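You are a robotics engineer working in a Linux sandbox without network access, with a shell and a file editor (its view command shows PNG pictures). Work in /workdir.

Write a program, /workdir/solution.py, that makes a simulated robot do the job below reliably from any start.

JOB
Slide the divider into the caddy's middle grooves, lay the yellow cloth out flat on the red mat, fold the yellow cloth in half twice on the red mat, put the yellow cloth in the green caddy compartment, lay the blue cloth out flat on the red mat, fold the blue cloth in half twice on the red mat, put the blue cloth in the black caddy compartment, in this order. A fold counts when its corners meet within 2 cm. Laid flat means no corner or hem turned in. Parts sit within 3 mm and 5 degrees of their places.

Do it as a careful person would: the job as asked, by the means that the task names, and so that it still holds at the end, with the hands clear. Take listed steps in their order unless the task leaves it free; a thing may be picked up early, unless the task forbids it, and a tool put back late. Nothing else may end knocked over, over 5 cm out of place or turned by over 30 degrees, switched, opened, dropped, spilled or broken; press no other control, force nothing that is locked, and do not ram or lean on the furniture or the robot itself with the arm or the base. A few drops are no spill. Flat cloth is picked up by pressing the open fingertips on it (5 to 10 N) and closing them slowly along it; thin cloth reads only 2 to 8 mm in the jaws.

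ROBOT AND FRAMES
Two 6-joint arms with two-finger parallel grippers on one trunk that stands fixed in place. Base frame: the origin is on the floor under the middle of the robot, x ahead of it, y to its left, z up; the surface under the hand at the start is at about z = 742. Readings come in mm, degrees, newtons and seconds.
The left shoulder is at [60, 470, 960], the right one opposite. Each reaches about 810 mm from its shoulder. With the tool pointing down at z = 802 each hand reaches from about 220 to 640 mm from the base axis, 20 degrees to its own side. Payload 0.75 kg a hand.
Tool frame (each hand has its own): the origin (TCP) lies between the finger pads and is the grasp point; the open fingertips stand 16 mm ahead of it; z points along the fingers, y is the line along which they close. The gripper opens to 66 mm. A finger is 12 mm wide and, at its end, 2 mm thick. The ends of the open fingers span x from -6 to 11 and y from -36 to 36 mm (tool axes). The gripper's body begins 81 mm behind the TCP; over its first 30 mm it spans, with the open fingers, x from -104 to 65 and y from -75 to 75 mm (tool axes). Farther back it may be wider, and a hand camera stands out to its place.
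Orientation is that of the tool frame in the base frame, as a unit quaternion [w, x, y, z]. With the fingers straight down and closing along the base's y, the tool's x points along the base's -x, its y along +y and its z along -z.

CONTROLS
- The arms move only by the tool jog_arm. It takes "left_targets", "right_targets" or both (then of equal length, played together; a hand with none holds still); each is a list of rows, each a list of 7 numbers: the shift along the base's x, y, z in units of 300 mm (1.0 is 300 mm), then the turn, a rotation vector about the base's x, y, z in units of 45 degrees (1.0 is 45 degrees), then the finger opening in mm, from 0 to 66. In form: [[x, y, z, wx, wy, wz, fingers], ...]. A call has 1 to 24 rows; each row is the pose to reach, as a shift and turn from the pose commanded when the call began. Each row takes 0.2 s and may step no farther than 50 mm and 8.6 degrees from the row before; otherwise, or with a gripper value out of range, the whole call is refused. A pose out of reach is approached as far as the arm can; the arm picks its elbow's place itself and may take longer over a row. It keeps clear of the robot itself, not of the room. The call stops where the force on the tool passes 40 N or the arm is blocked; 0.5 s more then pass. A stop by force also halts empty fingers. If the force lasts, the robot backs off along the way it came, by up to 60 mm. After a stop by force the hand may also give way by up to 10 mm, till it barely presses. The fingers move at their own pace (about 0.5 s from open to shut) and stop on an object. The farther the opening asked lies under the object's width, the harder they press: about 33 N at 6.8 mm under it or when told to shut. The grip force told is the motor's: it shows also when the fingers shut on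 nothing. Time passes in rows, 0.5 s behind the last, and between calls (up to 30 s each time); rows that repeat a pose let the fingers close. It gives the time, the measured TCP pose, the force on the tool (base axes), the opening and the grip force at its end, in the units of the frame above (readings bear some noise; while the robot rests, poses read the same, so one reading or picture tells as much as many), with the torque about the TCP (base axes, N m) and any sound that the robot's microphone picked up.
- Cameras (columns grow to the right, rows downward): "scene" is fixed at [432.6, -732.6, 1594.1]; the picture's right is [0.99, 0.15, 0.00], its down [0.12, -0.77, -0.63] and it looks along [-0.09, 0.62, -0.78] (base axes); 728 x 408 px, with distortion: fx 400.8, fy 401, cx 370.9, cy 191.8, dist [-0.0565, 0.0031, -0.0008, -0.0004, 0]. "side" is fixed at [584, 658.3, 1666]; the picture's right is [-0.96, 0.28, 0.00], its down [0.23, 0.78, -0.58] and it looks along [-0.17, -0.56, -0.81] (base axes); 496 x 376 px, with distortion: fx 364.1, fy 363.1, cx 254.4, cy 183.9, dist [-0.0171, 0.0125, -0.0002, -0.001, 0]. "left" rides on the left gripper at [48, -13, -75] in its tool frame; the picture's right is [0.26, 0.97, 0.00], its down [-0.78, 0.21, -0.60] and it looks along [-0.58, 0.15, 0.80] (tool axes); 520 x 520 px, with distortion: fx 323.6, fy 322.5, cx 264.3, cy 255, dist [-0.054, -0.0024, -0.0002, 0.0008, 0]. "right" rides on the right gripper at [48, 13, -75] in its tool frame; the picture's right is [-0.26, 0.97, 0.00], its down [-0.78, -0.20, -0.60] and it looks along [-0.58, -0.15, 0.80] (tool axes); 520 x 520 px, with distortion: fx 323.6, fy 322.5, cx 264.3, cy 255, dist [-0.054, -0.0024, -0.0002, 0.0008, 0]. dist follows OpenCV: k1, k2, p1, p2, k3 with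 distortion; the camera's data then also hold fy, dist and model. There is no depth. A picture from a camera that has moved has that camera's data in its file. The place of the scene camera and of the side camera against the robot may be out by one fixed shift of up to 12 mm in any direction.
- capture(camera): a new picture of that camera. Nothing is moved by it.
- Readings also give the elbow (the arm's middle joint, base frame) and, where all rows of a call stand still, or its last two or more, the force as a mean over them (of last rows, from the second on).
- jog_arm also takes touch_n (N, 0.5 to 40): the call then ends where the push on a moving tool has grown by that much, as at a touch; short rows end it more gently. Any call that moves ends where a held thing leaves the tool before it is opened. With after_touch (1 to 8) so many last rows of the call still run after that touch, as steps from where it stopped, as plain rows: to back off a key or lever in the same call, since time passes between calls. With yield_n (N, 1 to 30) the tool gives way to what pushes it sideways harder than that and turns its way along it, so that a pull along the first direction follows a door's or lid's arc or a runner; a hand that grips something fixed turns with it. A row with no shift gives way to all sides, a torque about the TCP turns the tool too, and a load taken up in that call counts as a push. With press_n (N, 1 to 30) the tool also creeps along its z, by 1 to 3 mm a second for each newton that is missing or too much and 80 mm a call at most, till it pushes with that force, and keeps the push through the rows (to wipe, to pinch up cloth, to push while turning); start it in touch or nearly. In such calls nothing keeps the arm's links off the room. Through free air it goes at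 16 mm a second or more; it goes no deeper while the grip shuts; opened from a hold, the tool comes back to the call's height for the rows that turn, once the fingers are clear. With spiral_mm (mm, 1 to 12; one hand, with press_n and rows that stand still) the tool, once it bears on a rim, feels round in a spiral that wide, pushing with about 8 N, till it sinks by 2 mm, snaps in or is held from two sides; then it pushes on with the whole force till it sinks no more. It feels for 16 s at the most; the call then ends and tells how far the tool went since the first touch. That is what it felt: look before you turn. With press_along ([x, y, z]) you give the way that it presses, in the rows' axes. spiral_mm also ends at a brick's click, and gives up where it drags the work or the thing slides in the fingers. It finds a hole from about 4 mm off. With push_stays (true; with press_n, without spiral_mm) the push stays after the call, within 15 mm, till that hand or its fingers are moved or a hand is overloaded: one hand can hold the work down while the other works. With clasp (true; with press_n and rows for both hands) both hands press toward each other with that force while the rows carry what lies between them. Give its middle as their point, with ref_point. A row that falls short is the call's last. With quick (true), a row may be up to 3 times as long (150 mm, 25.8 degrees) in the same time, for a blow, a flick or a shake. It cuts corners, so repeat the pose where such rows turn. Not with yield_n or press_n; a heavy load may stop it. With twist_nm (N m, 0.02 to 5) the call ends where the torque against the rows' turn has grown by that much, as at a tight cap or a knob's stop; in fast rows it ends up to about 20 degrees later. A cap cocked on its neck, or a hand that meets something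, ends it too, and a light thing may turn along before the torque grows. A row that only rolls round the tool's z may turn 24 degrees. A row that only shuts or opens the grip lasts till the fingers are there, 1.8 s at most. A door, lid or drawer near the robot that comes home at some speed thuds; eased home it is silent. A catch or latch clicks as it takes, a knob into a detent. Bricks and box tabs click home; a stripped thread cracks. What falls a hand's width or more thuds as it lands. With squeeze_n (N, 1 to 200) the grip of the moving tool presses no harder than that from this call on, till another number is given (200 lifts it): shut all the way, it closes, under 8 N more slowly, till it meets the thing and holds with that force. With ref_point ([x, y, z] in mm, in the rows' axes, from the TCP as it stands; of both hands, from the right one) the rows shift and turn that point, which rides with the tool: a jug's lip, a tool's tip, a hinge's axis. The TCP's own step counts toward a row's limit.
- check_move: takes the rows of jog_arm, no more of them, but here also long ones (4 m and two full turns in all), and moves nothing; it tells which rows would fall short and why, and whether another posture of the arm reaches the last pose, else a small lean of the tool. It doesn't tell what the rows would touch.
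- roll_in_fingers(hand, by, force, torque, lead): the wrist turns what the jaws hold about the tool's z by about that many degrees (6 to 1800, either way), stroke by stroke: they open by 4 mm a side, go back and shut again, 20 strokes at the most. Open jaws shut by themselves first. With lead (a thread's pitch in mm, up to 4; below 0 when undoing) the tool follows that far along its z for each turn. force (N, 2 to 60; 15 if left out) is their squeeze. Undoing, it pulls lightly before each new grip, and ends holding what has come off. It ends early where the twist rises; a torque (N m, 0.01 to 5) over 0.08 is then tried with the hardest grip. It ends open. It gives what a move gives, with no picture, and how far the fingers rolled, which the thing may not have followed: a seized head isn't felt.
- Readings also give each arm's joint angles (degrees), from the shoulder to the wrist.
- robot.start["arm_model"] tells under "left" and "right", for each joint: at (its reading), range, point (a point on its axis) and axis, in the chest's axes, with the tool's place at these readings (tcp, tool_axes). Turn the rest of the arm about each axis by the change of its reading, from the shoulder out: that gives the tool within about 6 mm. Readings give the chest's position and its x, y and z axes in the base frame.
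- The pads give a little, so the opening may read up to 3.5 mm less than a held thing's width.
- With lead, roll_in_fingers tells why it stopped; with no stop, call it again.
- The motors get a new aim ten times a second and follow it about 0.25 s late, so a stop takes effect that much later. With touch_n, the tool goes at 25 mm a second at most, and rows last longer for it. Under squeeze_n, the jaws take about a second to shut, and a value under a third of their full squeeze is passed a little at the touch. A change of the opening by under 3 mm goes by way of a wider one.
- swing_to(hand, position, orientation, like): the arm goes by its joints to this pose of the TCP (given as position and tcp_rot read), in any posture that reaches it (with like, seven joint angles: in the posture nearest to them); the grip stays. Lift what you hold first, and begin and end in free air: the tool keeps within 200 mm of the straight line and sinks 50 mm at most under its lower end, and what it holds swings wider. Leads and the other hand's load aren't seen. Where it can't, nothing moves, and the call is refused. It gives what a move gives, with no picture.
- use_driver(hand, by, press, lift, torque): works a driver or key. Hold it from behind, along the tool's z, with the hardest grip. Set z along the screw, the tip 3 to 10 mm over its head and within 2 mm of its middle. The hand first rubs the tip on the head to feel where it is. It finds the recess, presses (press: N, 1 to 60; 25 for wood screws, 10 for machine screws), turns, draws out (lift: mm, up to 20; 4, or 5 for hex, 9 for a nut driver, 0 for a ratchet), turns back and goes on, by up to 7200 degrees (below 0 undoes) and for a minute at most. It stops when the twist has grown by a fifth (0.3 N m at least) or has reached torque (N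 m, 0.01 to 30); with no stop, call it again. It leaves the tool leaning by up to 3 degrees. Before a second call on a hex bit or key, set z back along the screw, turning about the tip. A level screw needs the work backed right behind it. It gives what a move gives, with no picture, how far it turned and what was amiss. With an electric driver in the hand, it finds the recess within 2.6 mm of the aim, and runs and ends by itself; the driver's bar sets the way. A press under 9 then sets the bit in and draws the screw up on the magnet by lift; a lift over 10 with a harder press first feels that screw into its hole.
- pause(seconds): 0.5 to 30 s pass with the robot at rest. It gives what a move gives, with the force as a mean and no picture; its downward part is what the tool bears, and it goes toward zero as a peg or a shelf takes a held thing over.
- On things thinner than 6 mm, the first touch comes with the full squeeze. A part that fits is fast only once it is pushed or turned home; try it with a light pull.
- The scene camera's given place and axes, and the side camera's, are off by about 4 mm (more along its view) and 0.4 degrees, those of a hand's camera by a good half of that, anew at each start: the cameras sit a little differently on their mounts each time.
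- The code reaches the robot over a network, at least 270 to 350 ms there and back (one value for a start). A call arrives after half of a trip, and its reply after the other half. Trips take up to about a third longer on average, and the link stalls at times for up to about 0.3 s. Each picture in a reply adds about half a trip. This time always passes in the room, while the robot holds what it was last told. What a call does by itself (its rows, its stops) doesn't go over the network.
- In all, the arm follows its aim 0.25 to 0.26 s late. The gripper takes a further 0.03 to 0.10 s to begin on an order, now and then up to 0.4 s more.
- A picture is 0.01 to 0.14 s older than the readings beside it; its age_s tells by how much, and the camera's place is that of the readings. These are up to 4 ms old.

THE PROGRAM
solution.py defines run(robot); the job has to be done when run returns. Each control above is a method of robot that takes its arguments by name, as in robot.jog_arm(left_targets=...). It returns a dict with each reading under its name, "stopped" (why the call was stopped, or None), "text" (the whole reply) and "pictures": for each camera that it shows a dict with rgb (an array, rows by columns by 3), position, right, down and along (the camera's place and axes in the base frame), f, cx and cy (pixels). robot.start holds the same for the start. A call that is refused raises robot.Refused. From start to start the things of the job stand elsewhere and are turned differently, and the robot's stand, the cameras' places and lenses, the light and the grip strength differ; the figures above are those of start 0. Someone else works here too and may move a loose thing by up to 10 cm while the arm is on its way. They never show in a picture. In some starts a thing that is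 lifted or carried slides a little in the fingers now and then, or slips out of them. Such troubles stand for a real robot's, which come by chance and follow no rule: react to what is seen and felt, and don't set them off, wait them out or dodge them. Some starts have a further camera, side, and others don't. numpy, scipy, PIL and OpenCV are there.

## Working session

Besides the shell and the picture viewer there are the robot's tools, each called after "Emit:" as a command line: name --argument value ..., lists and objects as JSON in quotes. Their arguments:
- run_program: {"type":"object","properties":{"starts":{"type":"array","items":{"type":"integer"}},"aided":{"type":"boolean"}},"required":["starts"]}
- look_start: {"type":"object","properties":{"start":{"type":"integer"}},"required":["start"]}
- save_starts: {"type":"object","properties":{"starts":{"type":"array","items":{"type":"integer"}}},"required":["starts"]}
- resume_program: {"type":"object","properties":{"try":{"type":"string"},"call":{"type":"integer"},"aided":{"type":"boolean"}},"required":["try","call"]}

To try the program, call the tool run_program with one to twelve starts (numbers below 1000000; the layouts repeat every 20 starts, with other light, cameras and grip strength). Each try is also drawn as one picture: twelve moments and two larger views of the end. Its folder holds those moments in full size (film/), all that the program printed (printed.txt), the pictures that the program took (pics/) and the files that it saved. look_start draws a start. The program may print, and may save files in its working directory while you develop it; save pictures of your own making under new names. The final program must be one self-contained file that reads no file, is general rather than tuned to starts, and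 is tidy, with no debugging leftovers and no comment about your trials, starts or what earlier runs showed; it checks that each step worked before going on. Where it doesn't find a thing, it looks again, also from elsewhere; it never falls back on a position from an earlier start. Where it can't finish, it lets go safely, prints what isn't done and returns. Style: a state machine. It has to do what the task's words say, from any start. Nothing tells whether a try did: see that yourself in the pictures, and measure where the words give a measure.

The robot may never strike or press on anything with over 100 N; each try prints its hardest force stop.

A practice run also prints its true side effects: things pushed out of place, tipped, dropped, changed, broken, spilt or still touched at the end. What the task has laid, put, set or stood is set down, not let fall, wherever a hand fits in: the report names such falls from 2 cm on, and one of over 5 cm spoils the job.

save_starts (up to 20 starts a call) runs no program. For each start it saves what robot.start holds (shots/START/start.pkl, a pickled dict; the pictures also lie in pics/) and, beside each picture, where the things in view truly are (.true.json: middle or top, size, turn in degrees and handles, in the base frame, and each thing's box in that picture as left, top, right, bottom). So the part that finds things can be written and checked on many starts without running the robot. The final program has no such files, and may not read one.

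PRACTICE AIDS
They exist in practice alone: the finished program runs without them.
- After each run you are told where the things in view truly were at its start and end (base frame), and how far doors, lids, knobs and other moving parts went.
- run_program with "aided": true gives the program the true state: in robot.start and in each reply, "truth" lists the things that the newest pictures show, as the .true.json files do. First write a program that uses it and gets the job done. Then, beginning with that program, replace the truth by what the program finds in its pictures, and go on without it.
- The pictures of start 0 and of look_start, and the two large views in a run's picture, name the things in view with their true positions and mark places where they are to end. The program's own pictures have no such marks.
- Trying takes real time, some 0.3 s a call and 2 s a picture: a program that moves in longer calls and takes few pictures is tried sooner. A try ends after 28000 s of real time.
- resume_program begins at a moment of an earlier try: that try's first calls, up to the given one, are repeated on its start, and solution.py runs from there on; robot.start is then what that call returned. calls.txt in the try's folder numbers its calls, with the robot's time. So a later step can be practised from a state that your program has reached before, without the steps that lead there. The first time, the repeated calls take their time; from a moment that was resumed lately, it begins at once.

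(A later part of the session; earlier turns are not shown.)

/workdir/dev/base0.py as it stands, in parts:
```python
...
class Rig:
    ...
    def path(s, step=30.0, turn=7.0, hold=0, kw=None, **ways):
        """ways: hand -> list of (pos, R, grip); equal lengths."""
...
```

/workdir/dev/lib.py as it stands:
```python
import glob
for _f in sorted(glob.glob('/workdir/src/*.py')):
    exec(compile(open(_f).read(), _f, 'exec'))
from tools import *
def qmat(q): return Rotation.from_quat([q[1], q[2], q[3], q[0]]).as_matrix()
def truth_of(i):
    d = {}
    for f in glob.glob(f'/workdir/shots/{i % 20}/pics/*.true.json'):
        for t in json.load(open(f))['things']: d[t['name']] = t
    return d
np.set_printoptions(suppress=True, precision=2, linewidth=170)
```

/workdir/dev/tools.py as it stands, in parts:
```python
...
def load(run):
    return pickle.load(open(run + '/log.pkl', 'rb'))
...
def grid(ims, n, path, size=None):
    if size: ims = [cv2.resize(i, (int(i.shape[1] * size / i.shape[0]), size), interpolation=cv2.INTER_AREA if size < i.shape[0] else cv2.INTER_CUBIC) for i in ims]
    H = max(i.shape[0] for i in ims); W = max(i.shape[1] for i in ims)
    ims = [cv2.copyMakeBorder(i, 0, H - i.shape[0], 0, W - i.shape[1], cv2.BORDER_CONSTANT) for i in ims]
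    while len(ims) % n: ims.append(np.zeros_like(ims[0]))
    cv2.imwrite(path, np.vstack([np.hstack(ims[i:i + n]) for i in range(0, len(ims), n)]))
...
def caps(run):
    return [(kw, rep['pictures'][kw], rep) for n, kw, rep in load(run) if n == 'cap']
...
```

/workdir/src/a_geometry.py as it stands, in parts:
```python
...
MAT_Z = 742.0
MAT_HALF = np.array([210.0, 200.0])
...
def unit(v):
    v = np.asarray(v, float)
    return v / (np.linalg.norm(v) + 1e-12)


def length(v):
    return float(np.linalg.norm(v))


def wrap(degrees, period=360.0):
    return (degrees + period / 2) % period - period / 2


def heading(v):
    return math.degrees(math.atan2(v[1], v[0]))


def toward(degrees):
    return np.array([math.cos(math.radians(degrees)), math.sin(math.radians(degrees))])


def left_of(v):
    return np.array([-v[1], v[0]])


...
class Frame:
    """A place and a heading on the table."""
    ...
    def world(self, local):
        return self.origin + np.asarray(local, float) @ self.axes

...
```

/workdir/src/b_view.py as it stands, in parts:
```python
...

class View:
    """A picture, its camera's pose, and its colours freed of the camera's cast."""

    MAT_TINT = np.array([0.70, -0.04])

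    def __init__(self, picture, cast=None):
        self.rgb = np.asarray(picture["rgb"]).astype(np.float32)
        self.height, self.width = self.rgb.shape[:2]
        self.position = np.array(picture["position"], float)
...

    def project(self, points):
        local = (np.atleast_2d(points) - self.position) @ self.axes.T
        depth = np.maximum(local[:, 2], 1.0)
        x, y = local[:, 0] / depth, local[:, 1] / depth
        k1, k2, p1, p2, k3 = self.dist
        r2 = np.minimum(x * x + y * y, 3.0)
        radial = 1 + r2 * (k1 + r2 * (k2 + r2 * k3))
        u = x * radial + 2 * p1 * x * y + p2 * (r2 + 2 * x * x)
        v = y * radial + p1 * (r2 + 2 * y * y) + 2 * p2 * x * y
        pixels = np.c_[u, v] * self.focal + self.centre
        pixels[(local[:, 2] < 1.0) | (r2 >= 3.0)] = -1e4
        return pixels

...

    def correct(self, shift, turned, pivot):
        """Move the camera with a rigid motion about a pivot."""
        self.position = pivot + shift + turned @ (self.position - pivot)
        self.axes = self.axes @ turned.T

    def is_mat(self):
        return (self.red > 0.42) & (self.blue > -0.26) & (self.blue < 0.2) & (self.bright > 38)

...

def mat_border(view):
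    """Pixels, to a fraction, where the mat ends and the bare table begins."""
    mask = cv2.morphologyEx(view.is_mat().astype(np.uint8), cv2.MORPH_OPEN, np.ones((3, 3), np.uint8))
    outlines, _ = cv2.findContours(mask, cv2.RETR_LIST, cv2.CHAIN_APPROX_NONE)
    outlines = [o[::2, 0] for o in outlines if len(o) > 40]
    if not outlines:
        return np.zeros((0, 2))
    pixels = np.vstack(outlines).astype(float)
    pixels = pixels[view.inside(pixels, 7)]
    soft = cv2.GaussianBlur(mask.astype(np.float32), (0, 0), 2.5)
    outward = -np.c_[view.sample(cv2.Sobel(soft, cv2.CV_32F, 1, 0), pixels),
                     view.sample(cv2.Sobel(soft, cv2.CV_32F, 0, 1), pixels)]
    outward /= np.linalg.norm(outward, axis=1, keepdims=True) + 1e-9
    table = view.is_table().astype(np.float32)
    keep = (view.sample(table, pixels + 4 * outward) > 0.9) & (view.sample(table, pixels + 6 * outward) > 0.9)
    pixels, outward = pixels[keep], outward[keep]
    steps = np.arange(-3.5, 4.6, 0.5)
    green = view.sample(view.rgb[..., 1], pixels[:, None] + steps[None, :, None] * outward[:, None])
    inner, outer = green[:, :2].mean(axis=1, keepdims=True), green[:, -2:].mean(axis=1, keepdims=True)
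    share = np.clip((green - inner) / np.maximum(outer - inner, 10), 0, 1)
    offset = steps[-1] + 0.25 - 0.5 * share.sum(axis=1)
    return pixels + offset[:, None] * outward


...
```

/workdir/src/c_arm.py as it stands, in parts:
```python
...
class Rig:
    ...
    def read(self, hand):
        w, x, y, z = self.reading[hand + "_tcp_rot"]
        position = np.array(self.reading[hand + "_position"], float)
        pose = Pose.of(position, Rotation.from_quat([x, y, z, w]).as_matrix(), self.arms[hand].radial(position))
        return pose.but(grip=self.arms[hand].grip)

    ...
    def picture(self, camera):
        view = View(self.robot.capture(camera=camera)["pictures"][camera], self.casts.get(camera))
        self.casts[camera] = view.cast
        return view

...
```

```bash
cd /workdir; python3 - <<'E'
import sys; sys.path.insert(0,'dev')
from lib import *
ims=[]
for run in ('006_start2','006_start7'):
    c=caps('runs/'+run)
    for i in (8,12,14): ims.append(c[i][1]['rgb'][:,:,::-1].copy())
grid(ims,3,'pics/o.png')
E
```

```text
(no output)
```

View /workdir/pics/o.png

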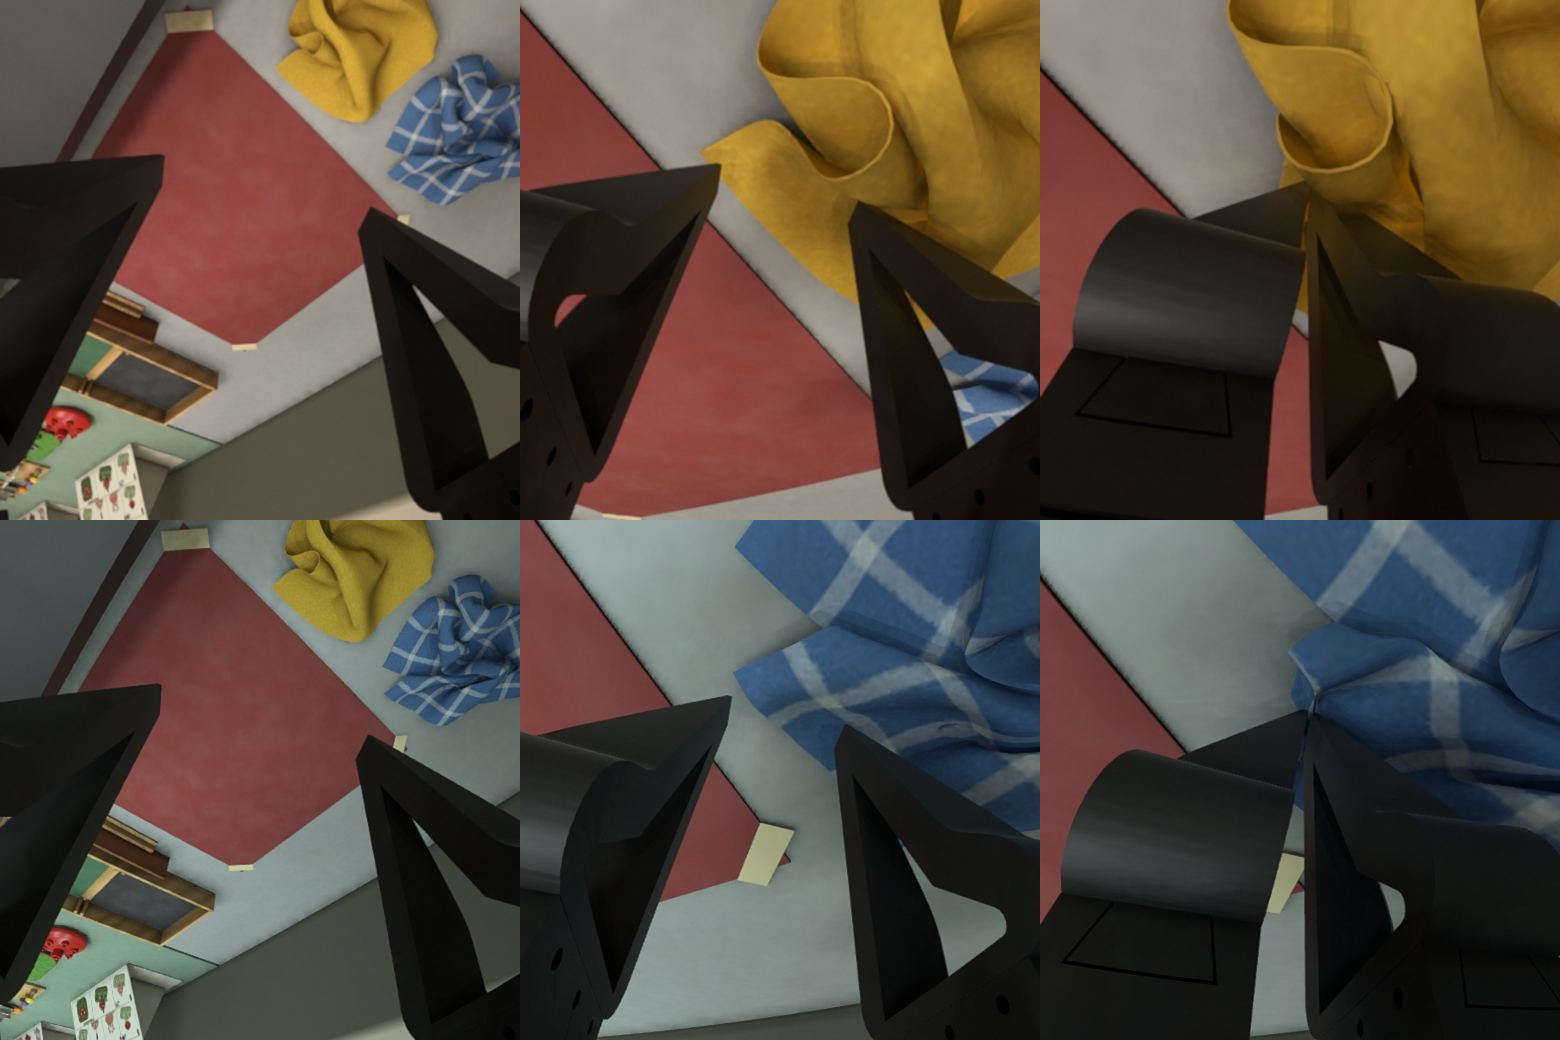

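```bash
cd /workdir; python3 - <<'E'
import sys; sys.path.insert(0,'dev')
from lib import *
ims=[]
for run,i in (('006_start7',8),('006_start9',19),('006_start1',12),('006_start3',8)):
    c=caps('runs/'+run); p=c[i][1]; v=View(p,p['cast'])
    ims.append(p['rgb'][:,:,::-1].copy())
    ims.append(cv2.applyColorMap(np.clip((v.blue+0.2)*400,0,255).astype(np.uint8),cv2.COLORMAP_JET))
    ims.append(cv2.applyColorMap(np.clip((-v.red+0.2)*400,0,255).astype(np.uint8),cv2.COLORMAP_JET))
grid(ims,6,'pics/o.png',330)
E
```

```text
(no output)
```

View /workdir/pics/o.png

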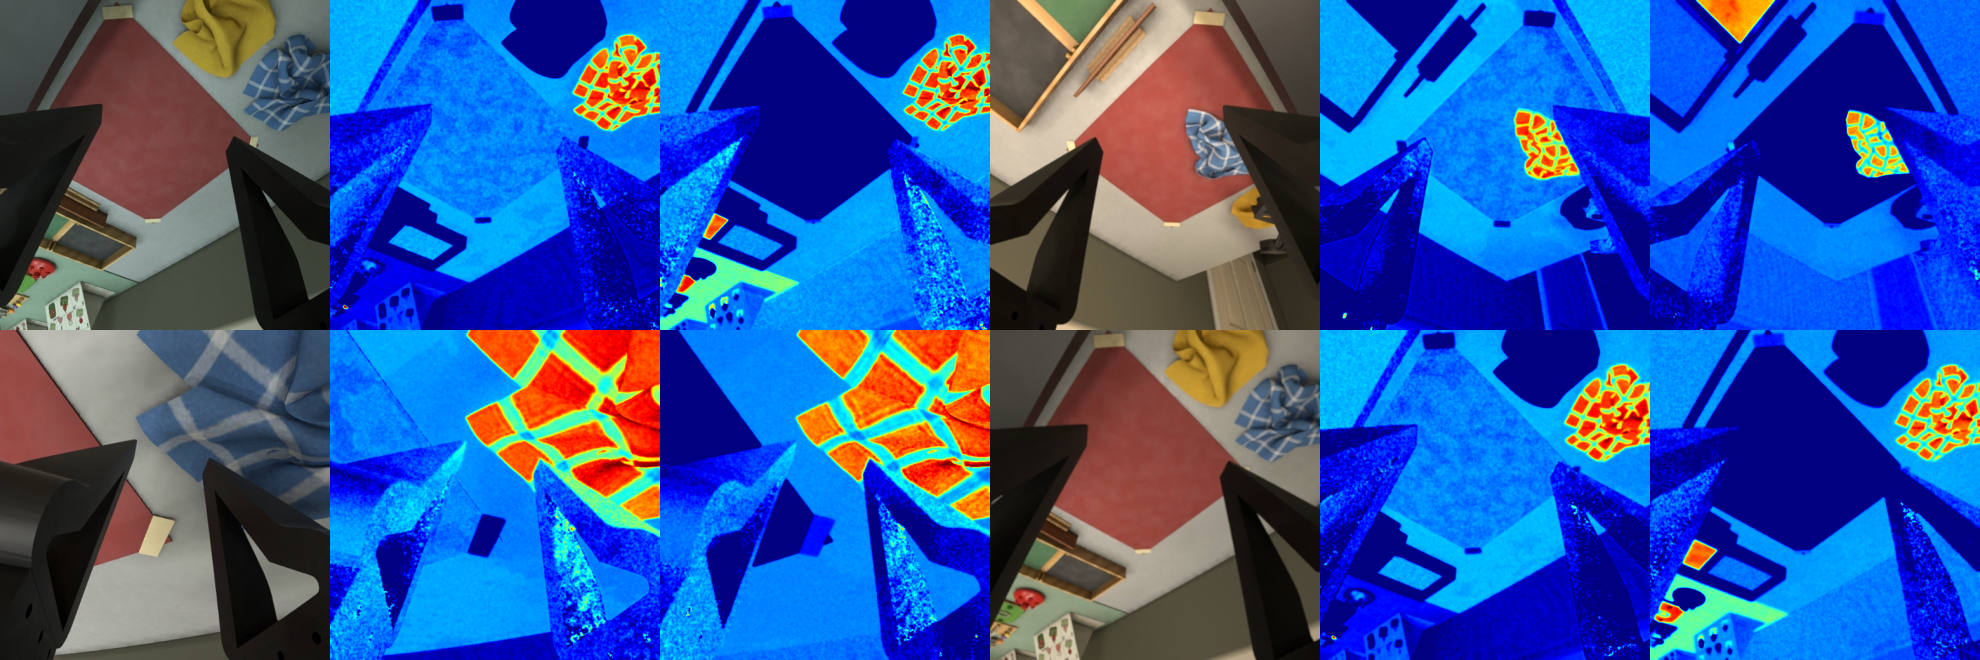

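```bash
cd /workdir; for i in 0 1 2 3 4 5 6 7 8 9 10 11; do grep -E "variant|down|closed|lifted t" runs/006_start$i/trace.txt | grep -v CHECK | sed -E 's/\| r tip[^g]*g[0-9]+//; s/real=[0-9]+//' | cut -c1-150; done; python3 - <<'E'
import sys; sys.path.insert(0,'/workdir/dev')
from tools import *
for n,kw,rep in load('/workdir/runs/006_start2'):
    if n=='jog_arm' and 'press_n' in kw: print(rep['text'])
E
```

```text
#17 variant t=16.7   | l tip[ 344.8  235.3 1072.8] yaw-62 lean[0.8 1.6] F[ 4.2 -2.7  2.5] o65.8 g0  yellow 36 4 0 0
#21 down t=25.0   | l tip[369.1 270.9 743.4] yaw-47 lean[-0.4  0.1] F[-2.8  1.2  1.5] o36.0 g0 
#23 closed t=29.1   | l tip[373.8 270.6 742.6] yaw-48 lean[ 0.6 -0.3] F[-3.2  0.5  8.9] o0.1 g23 
#25 lifted t=31.2   | l tip[366.6 274.1 787.8] yaw-48 lean[-1.4  0.8] F[-0.9  0.8 -4.2] o0.1 g22 
#17 variant t=15.9   | l tip[ 284.5  213.8 1068.1] yaw-62 lean[0.7 2. ] F[ 0.7 -0.3 -1.6] o65.8 g0  blue 36 4 0 0
#21 down t=23.9   | l tip[518.4 253.2 744. ] yaw-42 lean[ 0.  -0.2] F[-5.1  2.4  3. ] o35.7 g0 
#23 closed t=27.0   | l tip[522.7 250.7 738.3] yaw-42 lean[ 0.9 -0.6] F[-4.5  1.7  7.9] o0.3 g15 
#25 lifted t=28.9   | l tip[512.1 256.3 781.8] yaw-42 lean[-1.6  0.6] F[ 7.9 -3.4 -4. ] o0.3 g16 
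#17 variant t=16.0   | l tip[ 275.4  200.8 1070.9] yaw-62 lean[0.8 1.2] F[ 4.5 -4.6  2.6] o66.0 g0  yellow 44 8 1 90
#21 down t=23.7   | l tip[310.8 240.  742.4] yaw-47 lean[-0.6  0.2] F[-3.4  2.1  3.9] o44.1 g0 
#23 closed t=27.4   | l tip[315.5 238.3 742.1] yaw-48 lean[ 0.2 -0.3] F[-0.2  0.3  7. ] o1.6 g32 
#25 lifted t=29.3   | l tip[308.5 243.  789.6] yaw-48 lean[-1.3  1. ] F[ 0.3  1.1 -4.2] o1.6 g32 
#17 variant t=16.2   | l tip[ 298.5  209.8 1070.6] yaw-62 lean[1.  1.5] F[ 4.6 -4.4  2.5] o66.0 g0  blue 44 8 1 90
#21 down t=25.3   | l tip[536.1 258.6 744.7] yaw-42 lean[ 0.3 -0.1] F[-3.4  1.4  2.6] o44.4 g0 
#23 closed t=30.9   | l tip[541.2 258.7 740.4] yaw-42 lean[ 1.2 -0.7] F[0.7 0.3 7.8] o0.0 g19 
#25 lifted t=32.8   | l tip[526.2 266.2 778.8] yaw-42 lean[-2.5  1.2] F[ 1.2 -0.1 -3. ] o0.0 g19 
#17 variant t=16.4   | l tip[ 346.   244.1 1073.1] yaw-62 lean[0.8 1.5] F[ 5.1 -3.7  1.7] o66.0 g0  yellow 36 -3 2 -90
#21 down t=24.2   | l tip[371.2 274.8 742.3] yaw-48 lean[ 0.2 -0.1] F[-0.9  0.9  2.3] o35.3 g0 
#23 closed t=27.8   | l tip[373.3 273.7 742.4] yaw-48 lean[ 0.7 -0.2] F[-1.7  2.1  7.7] o0.2 g18 
#25 lifted t=29.8   | l tip[363.4 279.  787.3] yaw-47 lean[-1.5  0.9] F[-0.1 -0.2 -3.8] o0.2 g18 
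#17 variant t=16.5   | l tip[ 273.2  195.9 1067.2] yaw-62 lean[0.5 1.8] F[ 3.4 -3.6  0.3] o66.1 g0  blue 36 -3 2 -90
#21 down t=25.3   | l tip[504.2 228.1 746.7] yaw-42 lean[ 0.8 -0.4] F[-0.3 -0.4  1.7] o36.2 g0 
#23 closed t=28.2   | l tip[506.5 227.3 741.4] yaw-42 lean[ 1.6 -0.7] F[-4.   1.6 10.7] o0.1 g26 
#25 lifted t=30.3   | l tip[492.9 234.3 777.1] yaw-42 lean[-2.4  0.9] F[ 0.5 -0.7 -3.6] o0.1 g26 
#17 variant t=16.5   | l tip[ 296.5  191.4 1066.1] yaw-62 lean[0.8 1.4] F[ 3.9 -4.2  2.5] o66.1 g0  yellow 36 4 1 0
#21 down t=24.4   | l tip[321.7 224.6 741.1] yaw-48 lean[-0.4  0.3] F[-4.2  2.3  3.9] o35.8 g0 
#23 closed t=27.4   | l tip[325.5 222.9 740.9] yaw-48 lean[ 0.2 -0.3] F[-2.4  2.6  6.7] o0.2 g21 
#25 lifted t=29.4   | l tip[319.1 229.2 788.6] yaw-47 lean[-1.3  1.3] F[-0.8  0.6 -3.7] o0.2 g21 
#17 variant t=15.9   | l tip[ 287.3  203.5 1070.6] yaw-62 lean[1.1 1.4] F[ 3.7 -3.   1.5] o66.0 g0  blue 36 4 1 0
#21 down t=23.9   | l tip[518.9 245.  745.7] yaw-41 lean[ 0.5 -0.7] F[-1.7  0.2  2.1] o35.8 g0 
#23 closed t=28.4   | l tip[521.9 245.1 742.9] yaw-42 lean[ 1. -1.] F[-3.2  1.1  9.3] o1.2 g26 
#25 lifted t=30.5   | l tip[509.2 253.2 778.5] yaw-42 lean[-2.2  1. ] F[ 0.7 -0.5 -3.1] o1.2 g25 
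#17 variant t=15.9   | l tip[ 285.4  193.3 1066.9] yaw-62 lean[1.2 1.8] F[ 3.6 -3.4  2.4] o65.9 g0  yellow 44 8 2 90
#21 down t=23.9   | l tip[319.4 230.  742.6] yaw-48 lean[0.1 0.2] F[-4.9  2.8  8. ] o44.7 g0 
#23 closed t=27.4   | l tip[323.9 229.1 743. ] yaw-48 lean[ 0.8 -0.4] F[-3.1  2.1  8.1] o1.8 g20 
#25 lifted t=29.4   | l tip[314.7 235.  787.7] yaw-48 lean[-0.9  1.1] F[ 0.8  0.9 -3.8] o1.8 g20 
#17 variant t=16.3   | l tip[ 296.   194.8 1069. ] yaw-62 lean[0.8 1.5] F[ 4.  -3.6 -0.1] o66.1 g0  blue 44 8 2 90
#21 down t=24.8   | l tip[533.5 244.7 743.1] yaw-42 lean[ 0.1 -0. ] F[-7.   3.9  1.9] o44.4 g0 
#23 closed t=28.1   | l tip[538.1 242.2 741.1] yaw-42 lean[ 1.1 -0.3] F[-1.   1.2  8.4] o1.7 g34 
#25 lifted t=30.2   | l tip[525.4 246.8 779.2] yaw-42 lean[-2.   0.8] F[ 4.  -2.1 -3.1] o1.7 g33 
#17 variant t=16.8   | l tip[ 299.3  202.3 1070.6] yaw-62 lean[1.2 1. ] F[ 4.7 -4.1  1.8] o65.9 g0  yellow 36 -3 0 -90
#21 down t=25.1   | l tip[317.7 231.9 741.3] yaw-48 lean[-0.2  0. ] F[-0.8  2.5  2.8] o36.2 g0 
#23 closed t=28.7   | l tip[319.9 229.6 740.9] yaw-48 lean[ 0.2 -0.4] F[-1.7  2.3 10.1] o1.6 g33 
#25 lifted t=30.8   | l tip[313.  234.1 788.4] yaw-48 lean[-1.3  1.2] F[ 0.   0.8 -3.1] o1.6 g33 
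#17 variant t=16.1   | l tip[ 335.5  242.2 1070.1] yaw-62 lean[0.7 1.8] F[ 4.3 -2.7  0.1] o66.1 g0  blue 36 -3 0 -90
#21 down t=24.7   | l tip[564.7 275.  746.3] yaw-42 lean[ 0.6 -0.3] F[-0.4  0.5  2.6] o35.2 g0 
#23 closed t=34.5   | l tip[567.6 273.5 741.9] yaw-42 lean[ 1.3 -0.4] F[0.  0.1 7.2] o0.1 g22 
#25 lifted t=36.7  stopped in row 3 (left hand): the held thing left the tool; the comman | l tip[556.3 277.9 762.1] yaw-42 lean[-1.3  0.4] F[-4.9  2.
clock: 27.4
left_position: [331.1, 236.7, 758.3]
left_tcp_rot: [-0.001, 0.388, 0.922, -0.008]
left_contact_force: [-0.2, 0.3, 7.0]
left_ft_torque: [0.15, 0.14, 0.06]
left_opening: 1.6
left_gripper_force: 32.0
left_joint angles: [40.2, 26.0, 0.0, 119.0, 1.5, 34.9, -6.7]
left_elbow: [201.4, 350.3, 1204.7]
right_position: [289.5, -200.2, 1087.9]
right_tcp_rot: [-0.014, -0.515, 0.857, -0.016]
right_contact_force: [1.9, 1.3, -0.3]
right_ft_torque: [0.03, -0.03, 0.08]
right_opening: 66.1
right_gripper_force: 0.1
right_joint angles: [50.3, 0.6, 0.0, 84.0, -1.3, 97.5, -11.9]
right_elbow: [101.9, -422.6, 1257.0]
left joints allow a turn about the tool's z of: [170.0, -180.0]
chest position: [0.0, 0.1, 959.9]
chest axes: [[1.0, 0.0, 0.0001], [0.0, 1.0, 0.0], [-0.0001, 0.0, 1.0]]
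```

```bash
cd /workdir; python3 - <<'E'
s=open('src/b_view.py').read()
old=s[s.index("class View:"):s.index("    def project(")]
new='''def disc(radius):
    return cv2.getStructuringElement(cv2.MORPH_ELLIPSE, (2 * radius + 1, 2 * radius + 1))


def morph(mask, operation, radius):
    return cv2.morphologyEx(mask.astype(np.uint8), operation, disc(radius)) > 0


def largest_part(mask):
    labels, count = ndimage.label(mask)
    return labels == 1 + np.bincount(labels.ravel())[1:].argmax() if count else mask


class Colours:
    """Log ratios of red and of blue to green, and the brightness."""

    def __init__(self, red, blue, bright):
        self.red, self.blue, self.bright = red, blue, bright

    def is_mat(self):
        return (self.red > 0.42) & (self.blue > -0.26) & (self.blue < 0.2) & (self.bright > 38)

    def is_table(self):
        return (np.abs(self.red) < 0.16) & (np.abs(self.blue) < 0.14) & (self.bright > 72)

    def is_yellow(self):
        return (self.blue < -0.8) & (self.red < 0.55) & (self.red > 0.05) & (self.bright > 35)

    def is_blue(self):
        return (self.blue > 0.13) & (self.red < -0.08) & (self.bright > 34)


class View(Colours):
    """A picture, its camera's pose, and its colours freed of the camera's cast."""

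    MAT_TINT = np.array([0.70, -0.04])

    def __init__(self, picture, cast=None):
        self.rgb = np.asarray(picture["rgb"]).astype(np.float32)
        self.height, self.width = self.rgb.shape[:2]
        self.position = np.array(picture["position"], float)
        axes = np.array([picture["right"], picture["down"], picture["along"]], float)
        self.axes = Rotation.from_matrix(axes).as_matrix()
        self.focal = np.array([picture["f"], picture.get("fy", picture["f"])], float)
        self.centre = np.array([picture["cx"], picture["cy"]], float)
        self.dist = np.array(picture.get("dist", np.zeros(5)), float)
        smooth = cv2.GaussianBlur(self.rgb, (0, 0), 0.8) + 2.0
        tint = np.log(smooth[..., [0, 2]] / smooth[..., [1]])
        mat = (tint[..., 0] > 0.48) & (np.abs(tint[..., 1] + 0.12) < 0.22) & (smooth[..., 0] > 60)
        if mat.sum() > 3000:
            cast = np.median(tint[mat], axis=0) - self.MAT_TINT
        self.cast = np.array([0.03, -0.08]) if cast is None else cast
        super().__init__(tint[..., 0] - self.cast[0], tint[..., 1] - self.cast[1], smooth.max(axis=2))

'''
s=s.replace(old,new)
old=s[s.index("    def is_mat(self):",s.index("def correct")):s.index("def mat_border")]
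new='''    def colours_at(self, points):
        """The colours seen at a grid of points, black where they lie outside the picture."""
        pixels = self.project(points.reshape(-1, 3)).astype(np.float32).reshape(*points.shape[:2], 2)
        return Colours(*(cv2.remap(layer.astype(np.float32), pixels, None, cv2.INTER_LINEAR)
                         for layer in (self.red, self.blue, self.bright * self.lit)))

    @property
    def lit(self):
        return np.pad(np.ones((self.height - 6, self.width - 6), np.float32), 3)

    def sharpness_at(self, points):
        """Pixels to the square millimetre of a level surface."""
        way = points - self.position
        distance = np.linalg.norm(way, axis=-1)
        return (self.focal[0] / distance) ** 2 * np.abs(way[..., 2]) / distance


'''
s=s.replace(old,new)
open('src/b_view.py','w').write(s)
E
cat > src/d_cloth_sight.py <<'E'


# ---------------------------------------------------------------- the cloth as seen from above

class Chart:
    """Where a cloth lies, from several views, on a grid of millimetres in the mat's frame."""

    LOW = np.array([-270, -222])
    HIGH = np.array([330, 520])

    def __init__(self, mat, colour, views, z=MAT_Z + 1.5):
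        self.mat = mat
        local = np.stack(np.meshgrid(*map(np.arange, self.LOW, self.HIGH), indexing="ij"), axis=-1)
        points = np.concatenate([mat.world(local), np.full((*local.shape[:2], 1), z)], axis=-1)
        on_mat = (np.abs(local) < MAT_HALF - 2).all(axis=-1)
        cloth_votes, bare_votes = np.zeros((2, *on_mat.shape))
        for view in views:
            seen = view.colours_at(points)
            cloth = self.cloth_in(seen, colour)
            other = seen.is_blue() if colour == "yellow" else seen.is_yellow()
            bare = ~cloth & (seen.is_mat() | other | (seen.is_table() & ~on_mat))
            weight = view.sharpness_at(points)
            cloth_votes += weight * cloth
            bare_votes += weight * bare
        self.bare = bare_votes * 1.5 > cloth_votes
        self.mask = ndimage.binary_fill_holes(largest_part(morph(cloth_votes > bare_votes * 1.5, cv2.MORPH_OPEN, 2)))
        self.area = int(self.mask.sum())

    @staticmethod
    def cloth_in(seen, colour):
        if colour == "yellow":
            core = morph(seen.is_yellow(), cv2.MORPH_OPEN, 2)
            return morph(core, cv2.MORPH_DILATE, 4) & (seen.blue < -0.55) & (seen.bright > 25)
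        core = morph(morph(seen.is_blue(), cv2.MORPH_OPEN, 2), cv2.MORPH_CLOSE, 11) & ~seen.is_mat()
        rim = morph(core, cv2.MORPH_DILATE, 4) & morph(seen.is_mat(), cv2.MORPH_DILATE, 6)
        return core | (rim & (seen.red < 0.28) & (seen.bright > 50))

    def cells(self, xy):
        return np.moveaxis(self.mat.local(xy) - self.LOW, -1, 0)

    def covers(self, xy):
        return ndimage.map_coordinates(self.mask, self.cells(np.atleast_2d(xy)), order=0)

    def is_bare(self, xy):
        return ndimage.map_coordinates(self.bare, self.cells(np.atleast_2d(xy)), order=0)

    def outline(self):
        """Points a millimetre apart, anticlockwise, and whether bare ground is seen next to each."""
        contour = max(cv2.findContours(self.mask.astype(np.uint8), cv2.RETR_EXTERNAL, cv2.CHAIN_APPROX_NONE)[0], key=len)
        points = self.mat.world(contour[:, 0, ::-1] + self.LOW)
        if cv2.contourArea(points.astype(np.float32), oriented=True) < 0:
            points = points[::-1]
        points = ndimage.gaussian_filter1d(points, 1.5, axis=0, mode="wrap")
        points = np.vstack([points, points[:1]])
        run = np.r_[0, np.cumsum(np.linalg.norm(np.diff(points, axis=0), axis=1))]
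        points = np.column_stack([np.interp(np.arange(run[-1]), run, points[:, k]) for k in (0, 1)])
        along = np.roll(points, -3, axis=0) - np.roll(points, 3, axis=0)
        outward = along[:, ::-1] * [1, -1] / np.linalg.norm(along, axis=1, keepdims=True)
        return points + 0.5 * outward, self.is_bare(points + 6 * outward)

    def corners(self):
        points, free = self.outline()
        ahead, behind = np.roll(points, -22, axis=0) - points, points - np.roll(points, 22, axis=0)
        bend = wrap(np.degrees(np.arctan2(ahead[:, 1], ahead[:, 0]) - np.arctan2(behind[:, 1], behind[:, 0])))
        peaks = np.nonzero((bend > 35) & (bend == ndimage.maximum_filter1d(bend, 45, mode="wrap")))[0]
        return [Corner(np.roll(points, -k, axis=0), np.roll(free, -k)) for k in peaks]


def fit_line(points):
    middle = points.mean(axis=0)
    way = np.linalg.svd(points - middle, full_matrices=False)[2][0]
    way = way * np.sign(way @ (points[-1] - points[0]))
    return middle, way, float(np.std((points - middle) @ left_of(way)))


def meeting(point, way, other_point, other_way):
    return point + way * ((other_point - point) @ left_of(other_way)) / (way @ left_of(other_way) + 1e-9)


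class Corner:
    """A point of the outline with the two edges that leave it; the cloth lies to the left of the first."""

    def __init__(self, points, free):
        sides = points, np.roll(points[::-1], 1, axis=0)
        lines = [fit_line(side[5:38]) for side in sides]
        self.edges = [line[1] for line in lines]
        self.angle = (heading(self.edges[1]) - heading(self.edges[0])) % 360
        crossing = meeting(*lines[0][:2], *lines[1][:2])
        self.bluntness = length(crossing - points[0]) + lines[0][2] + lines[1][2]
        self.tip = crossing if length(crossing - points[0]) < 7 else points[0]
        self.inward = toward(heading(self.edges[0]) + self.angle / 2)
        self.free = float(np.r_[free[:38], free[-38:]].mean())
        self.runs = [self.straight_run(side) for side in sides]

    @staticmethod
    def straight_run(side):
        """The farthest point to which the outline keeps near a straight line."""
        end = 30
        for k in range(35, min(len(side) // 2, 420), 5):
            if np.abs((side[:k] - side[0]) @ left_of(unit(side[k] - side[0]))).max() > 4 + 0.025 * k:
                break
            end = k
        return side[end]

    @property
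    def doubt(self):
        """Near zero for a true corner of the cloth that lies flat."""
        return abs(self.angle - 90) / 20 + self.bluntness / 4 + 4 * (1 - self.free)
E
cat >> dev/lib.py <<'E'
def view_of(p): return View(p, p.get('cast'))
def draw_chart(ch, views, scale=0.6, marks=()):
    local = np.stack(np.meshgrid(*map(np.arange, ch.LOW, ch.HIGH), indexing="ij"), axis=-1)
    pts = np.concatenate([ch.mat.world(local), np.full((*local.shape[:2], 1), 743.5)], axis=-1)
    acc = np.zeros((*pts.shape[:2], 3)); W = np.zeros(pts.shape[:2]) + 1e-12
    for v in views:
        px = v.project(pts.reshape(-1, 3)).astype(np.float32).reshape(*pts.shape[:2], 2)
        im = cv2.remap(v.rgb, px, None, cv2.INTER_CUBIC); c = v.colours_at(pts)
        good = (c.is_mat() | c.is_table() | c.is_blue() | (c.blue < -0.5) & (c.bright > 35) | (c.bright > 90))
        w = (v.sharpness_at(pts) * (0.02 * (c.bright > 0) + cv2.GaussianBlur(morph(good, cv2.MORPH_CLOSE, 4).astype(np.float32), (0, 0), 2))) ** 4
        acc += w[..., None] * im; W += w
    im = np.clip(acc / W[..., None] * 1.15, 0, 255).astype(np.uint8)[::-1, ::-1, ::-1].copy()
    def P(xy):
        c = ch.HIGH - 1 - ch.mat.local(xy); return (int(c[1]), int(c[0]))
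    if ch.area > 500:
        o, free = ch.outline()
        for p, f in zip(o[::4], free[::4]): cv2.circle(im, P(p), 1, (0, 255, 0) if f else (255, 0, 255), -1)
        for c in ch.corners():
            cv2.circle(im, P(c.tip), 6, (255, 255, 255), 1); cv2.putText(im, '%.0f/%.1f' % (c.angle, c.doubt), P(c.tip - 12 * c.inward), 0, 0.55, (255, 255, 255), 2)
    for m in marks: cv2.drawMarker(im, P(m), (255, 255, 0), 0, 14, 2)
    return cv2.resize(im, None, fx=scale, fy=scale, interpolation=cv2.INTER_AREA)
def mat_of(run):
    return Frame(**{k: v for k, v in pickle.load(open(sorted(glob.glob(run + '/cp_*.pkl'))[0], 'rb'))['mat'].items() if k != 'axes'})
E
python3 - <<'E'
import sys,time; sys.path.insert(0,'/workdir/dev')
from lib import *
ims=[]
for run,col,idx in (('006_start2','yellow',(8,9,10,11)),('006_start7','blue',(8,9,10,11)),('006_start2','yellow',(19,20,21)),('006_start7','blue',(19,20,21)),('006_start9','blue',None),('006_start10','yellow',None)):
    run='/workdir/runs/'+run; c=caps(run); mat=mat_of(run)
    vs=[view_of(c[i][1]) for i in idx] if idx else [view_of(p) for k,p,r in c if r['tag']=='laid']
    t=time.time(); ch=Chart(mat,col,vs); ch.corners(); print(time.time()-t, ch.area)
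    ims.append(draw_chart(ch,vs,0.75))
grid(ims,3,'/workdir/pics/o.png')
E
```

```text
0.8905587196350098 26234
0.7568371295928955 28649
0.49725985527038574 29127
0.6350200176239014 21160
0.5848000049591064 25230
0.5125119686126709 27444
```

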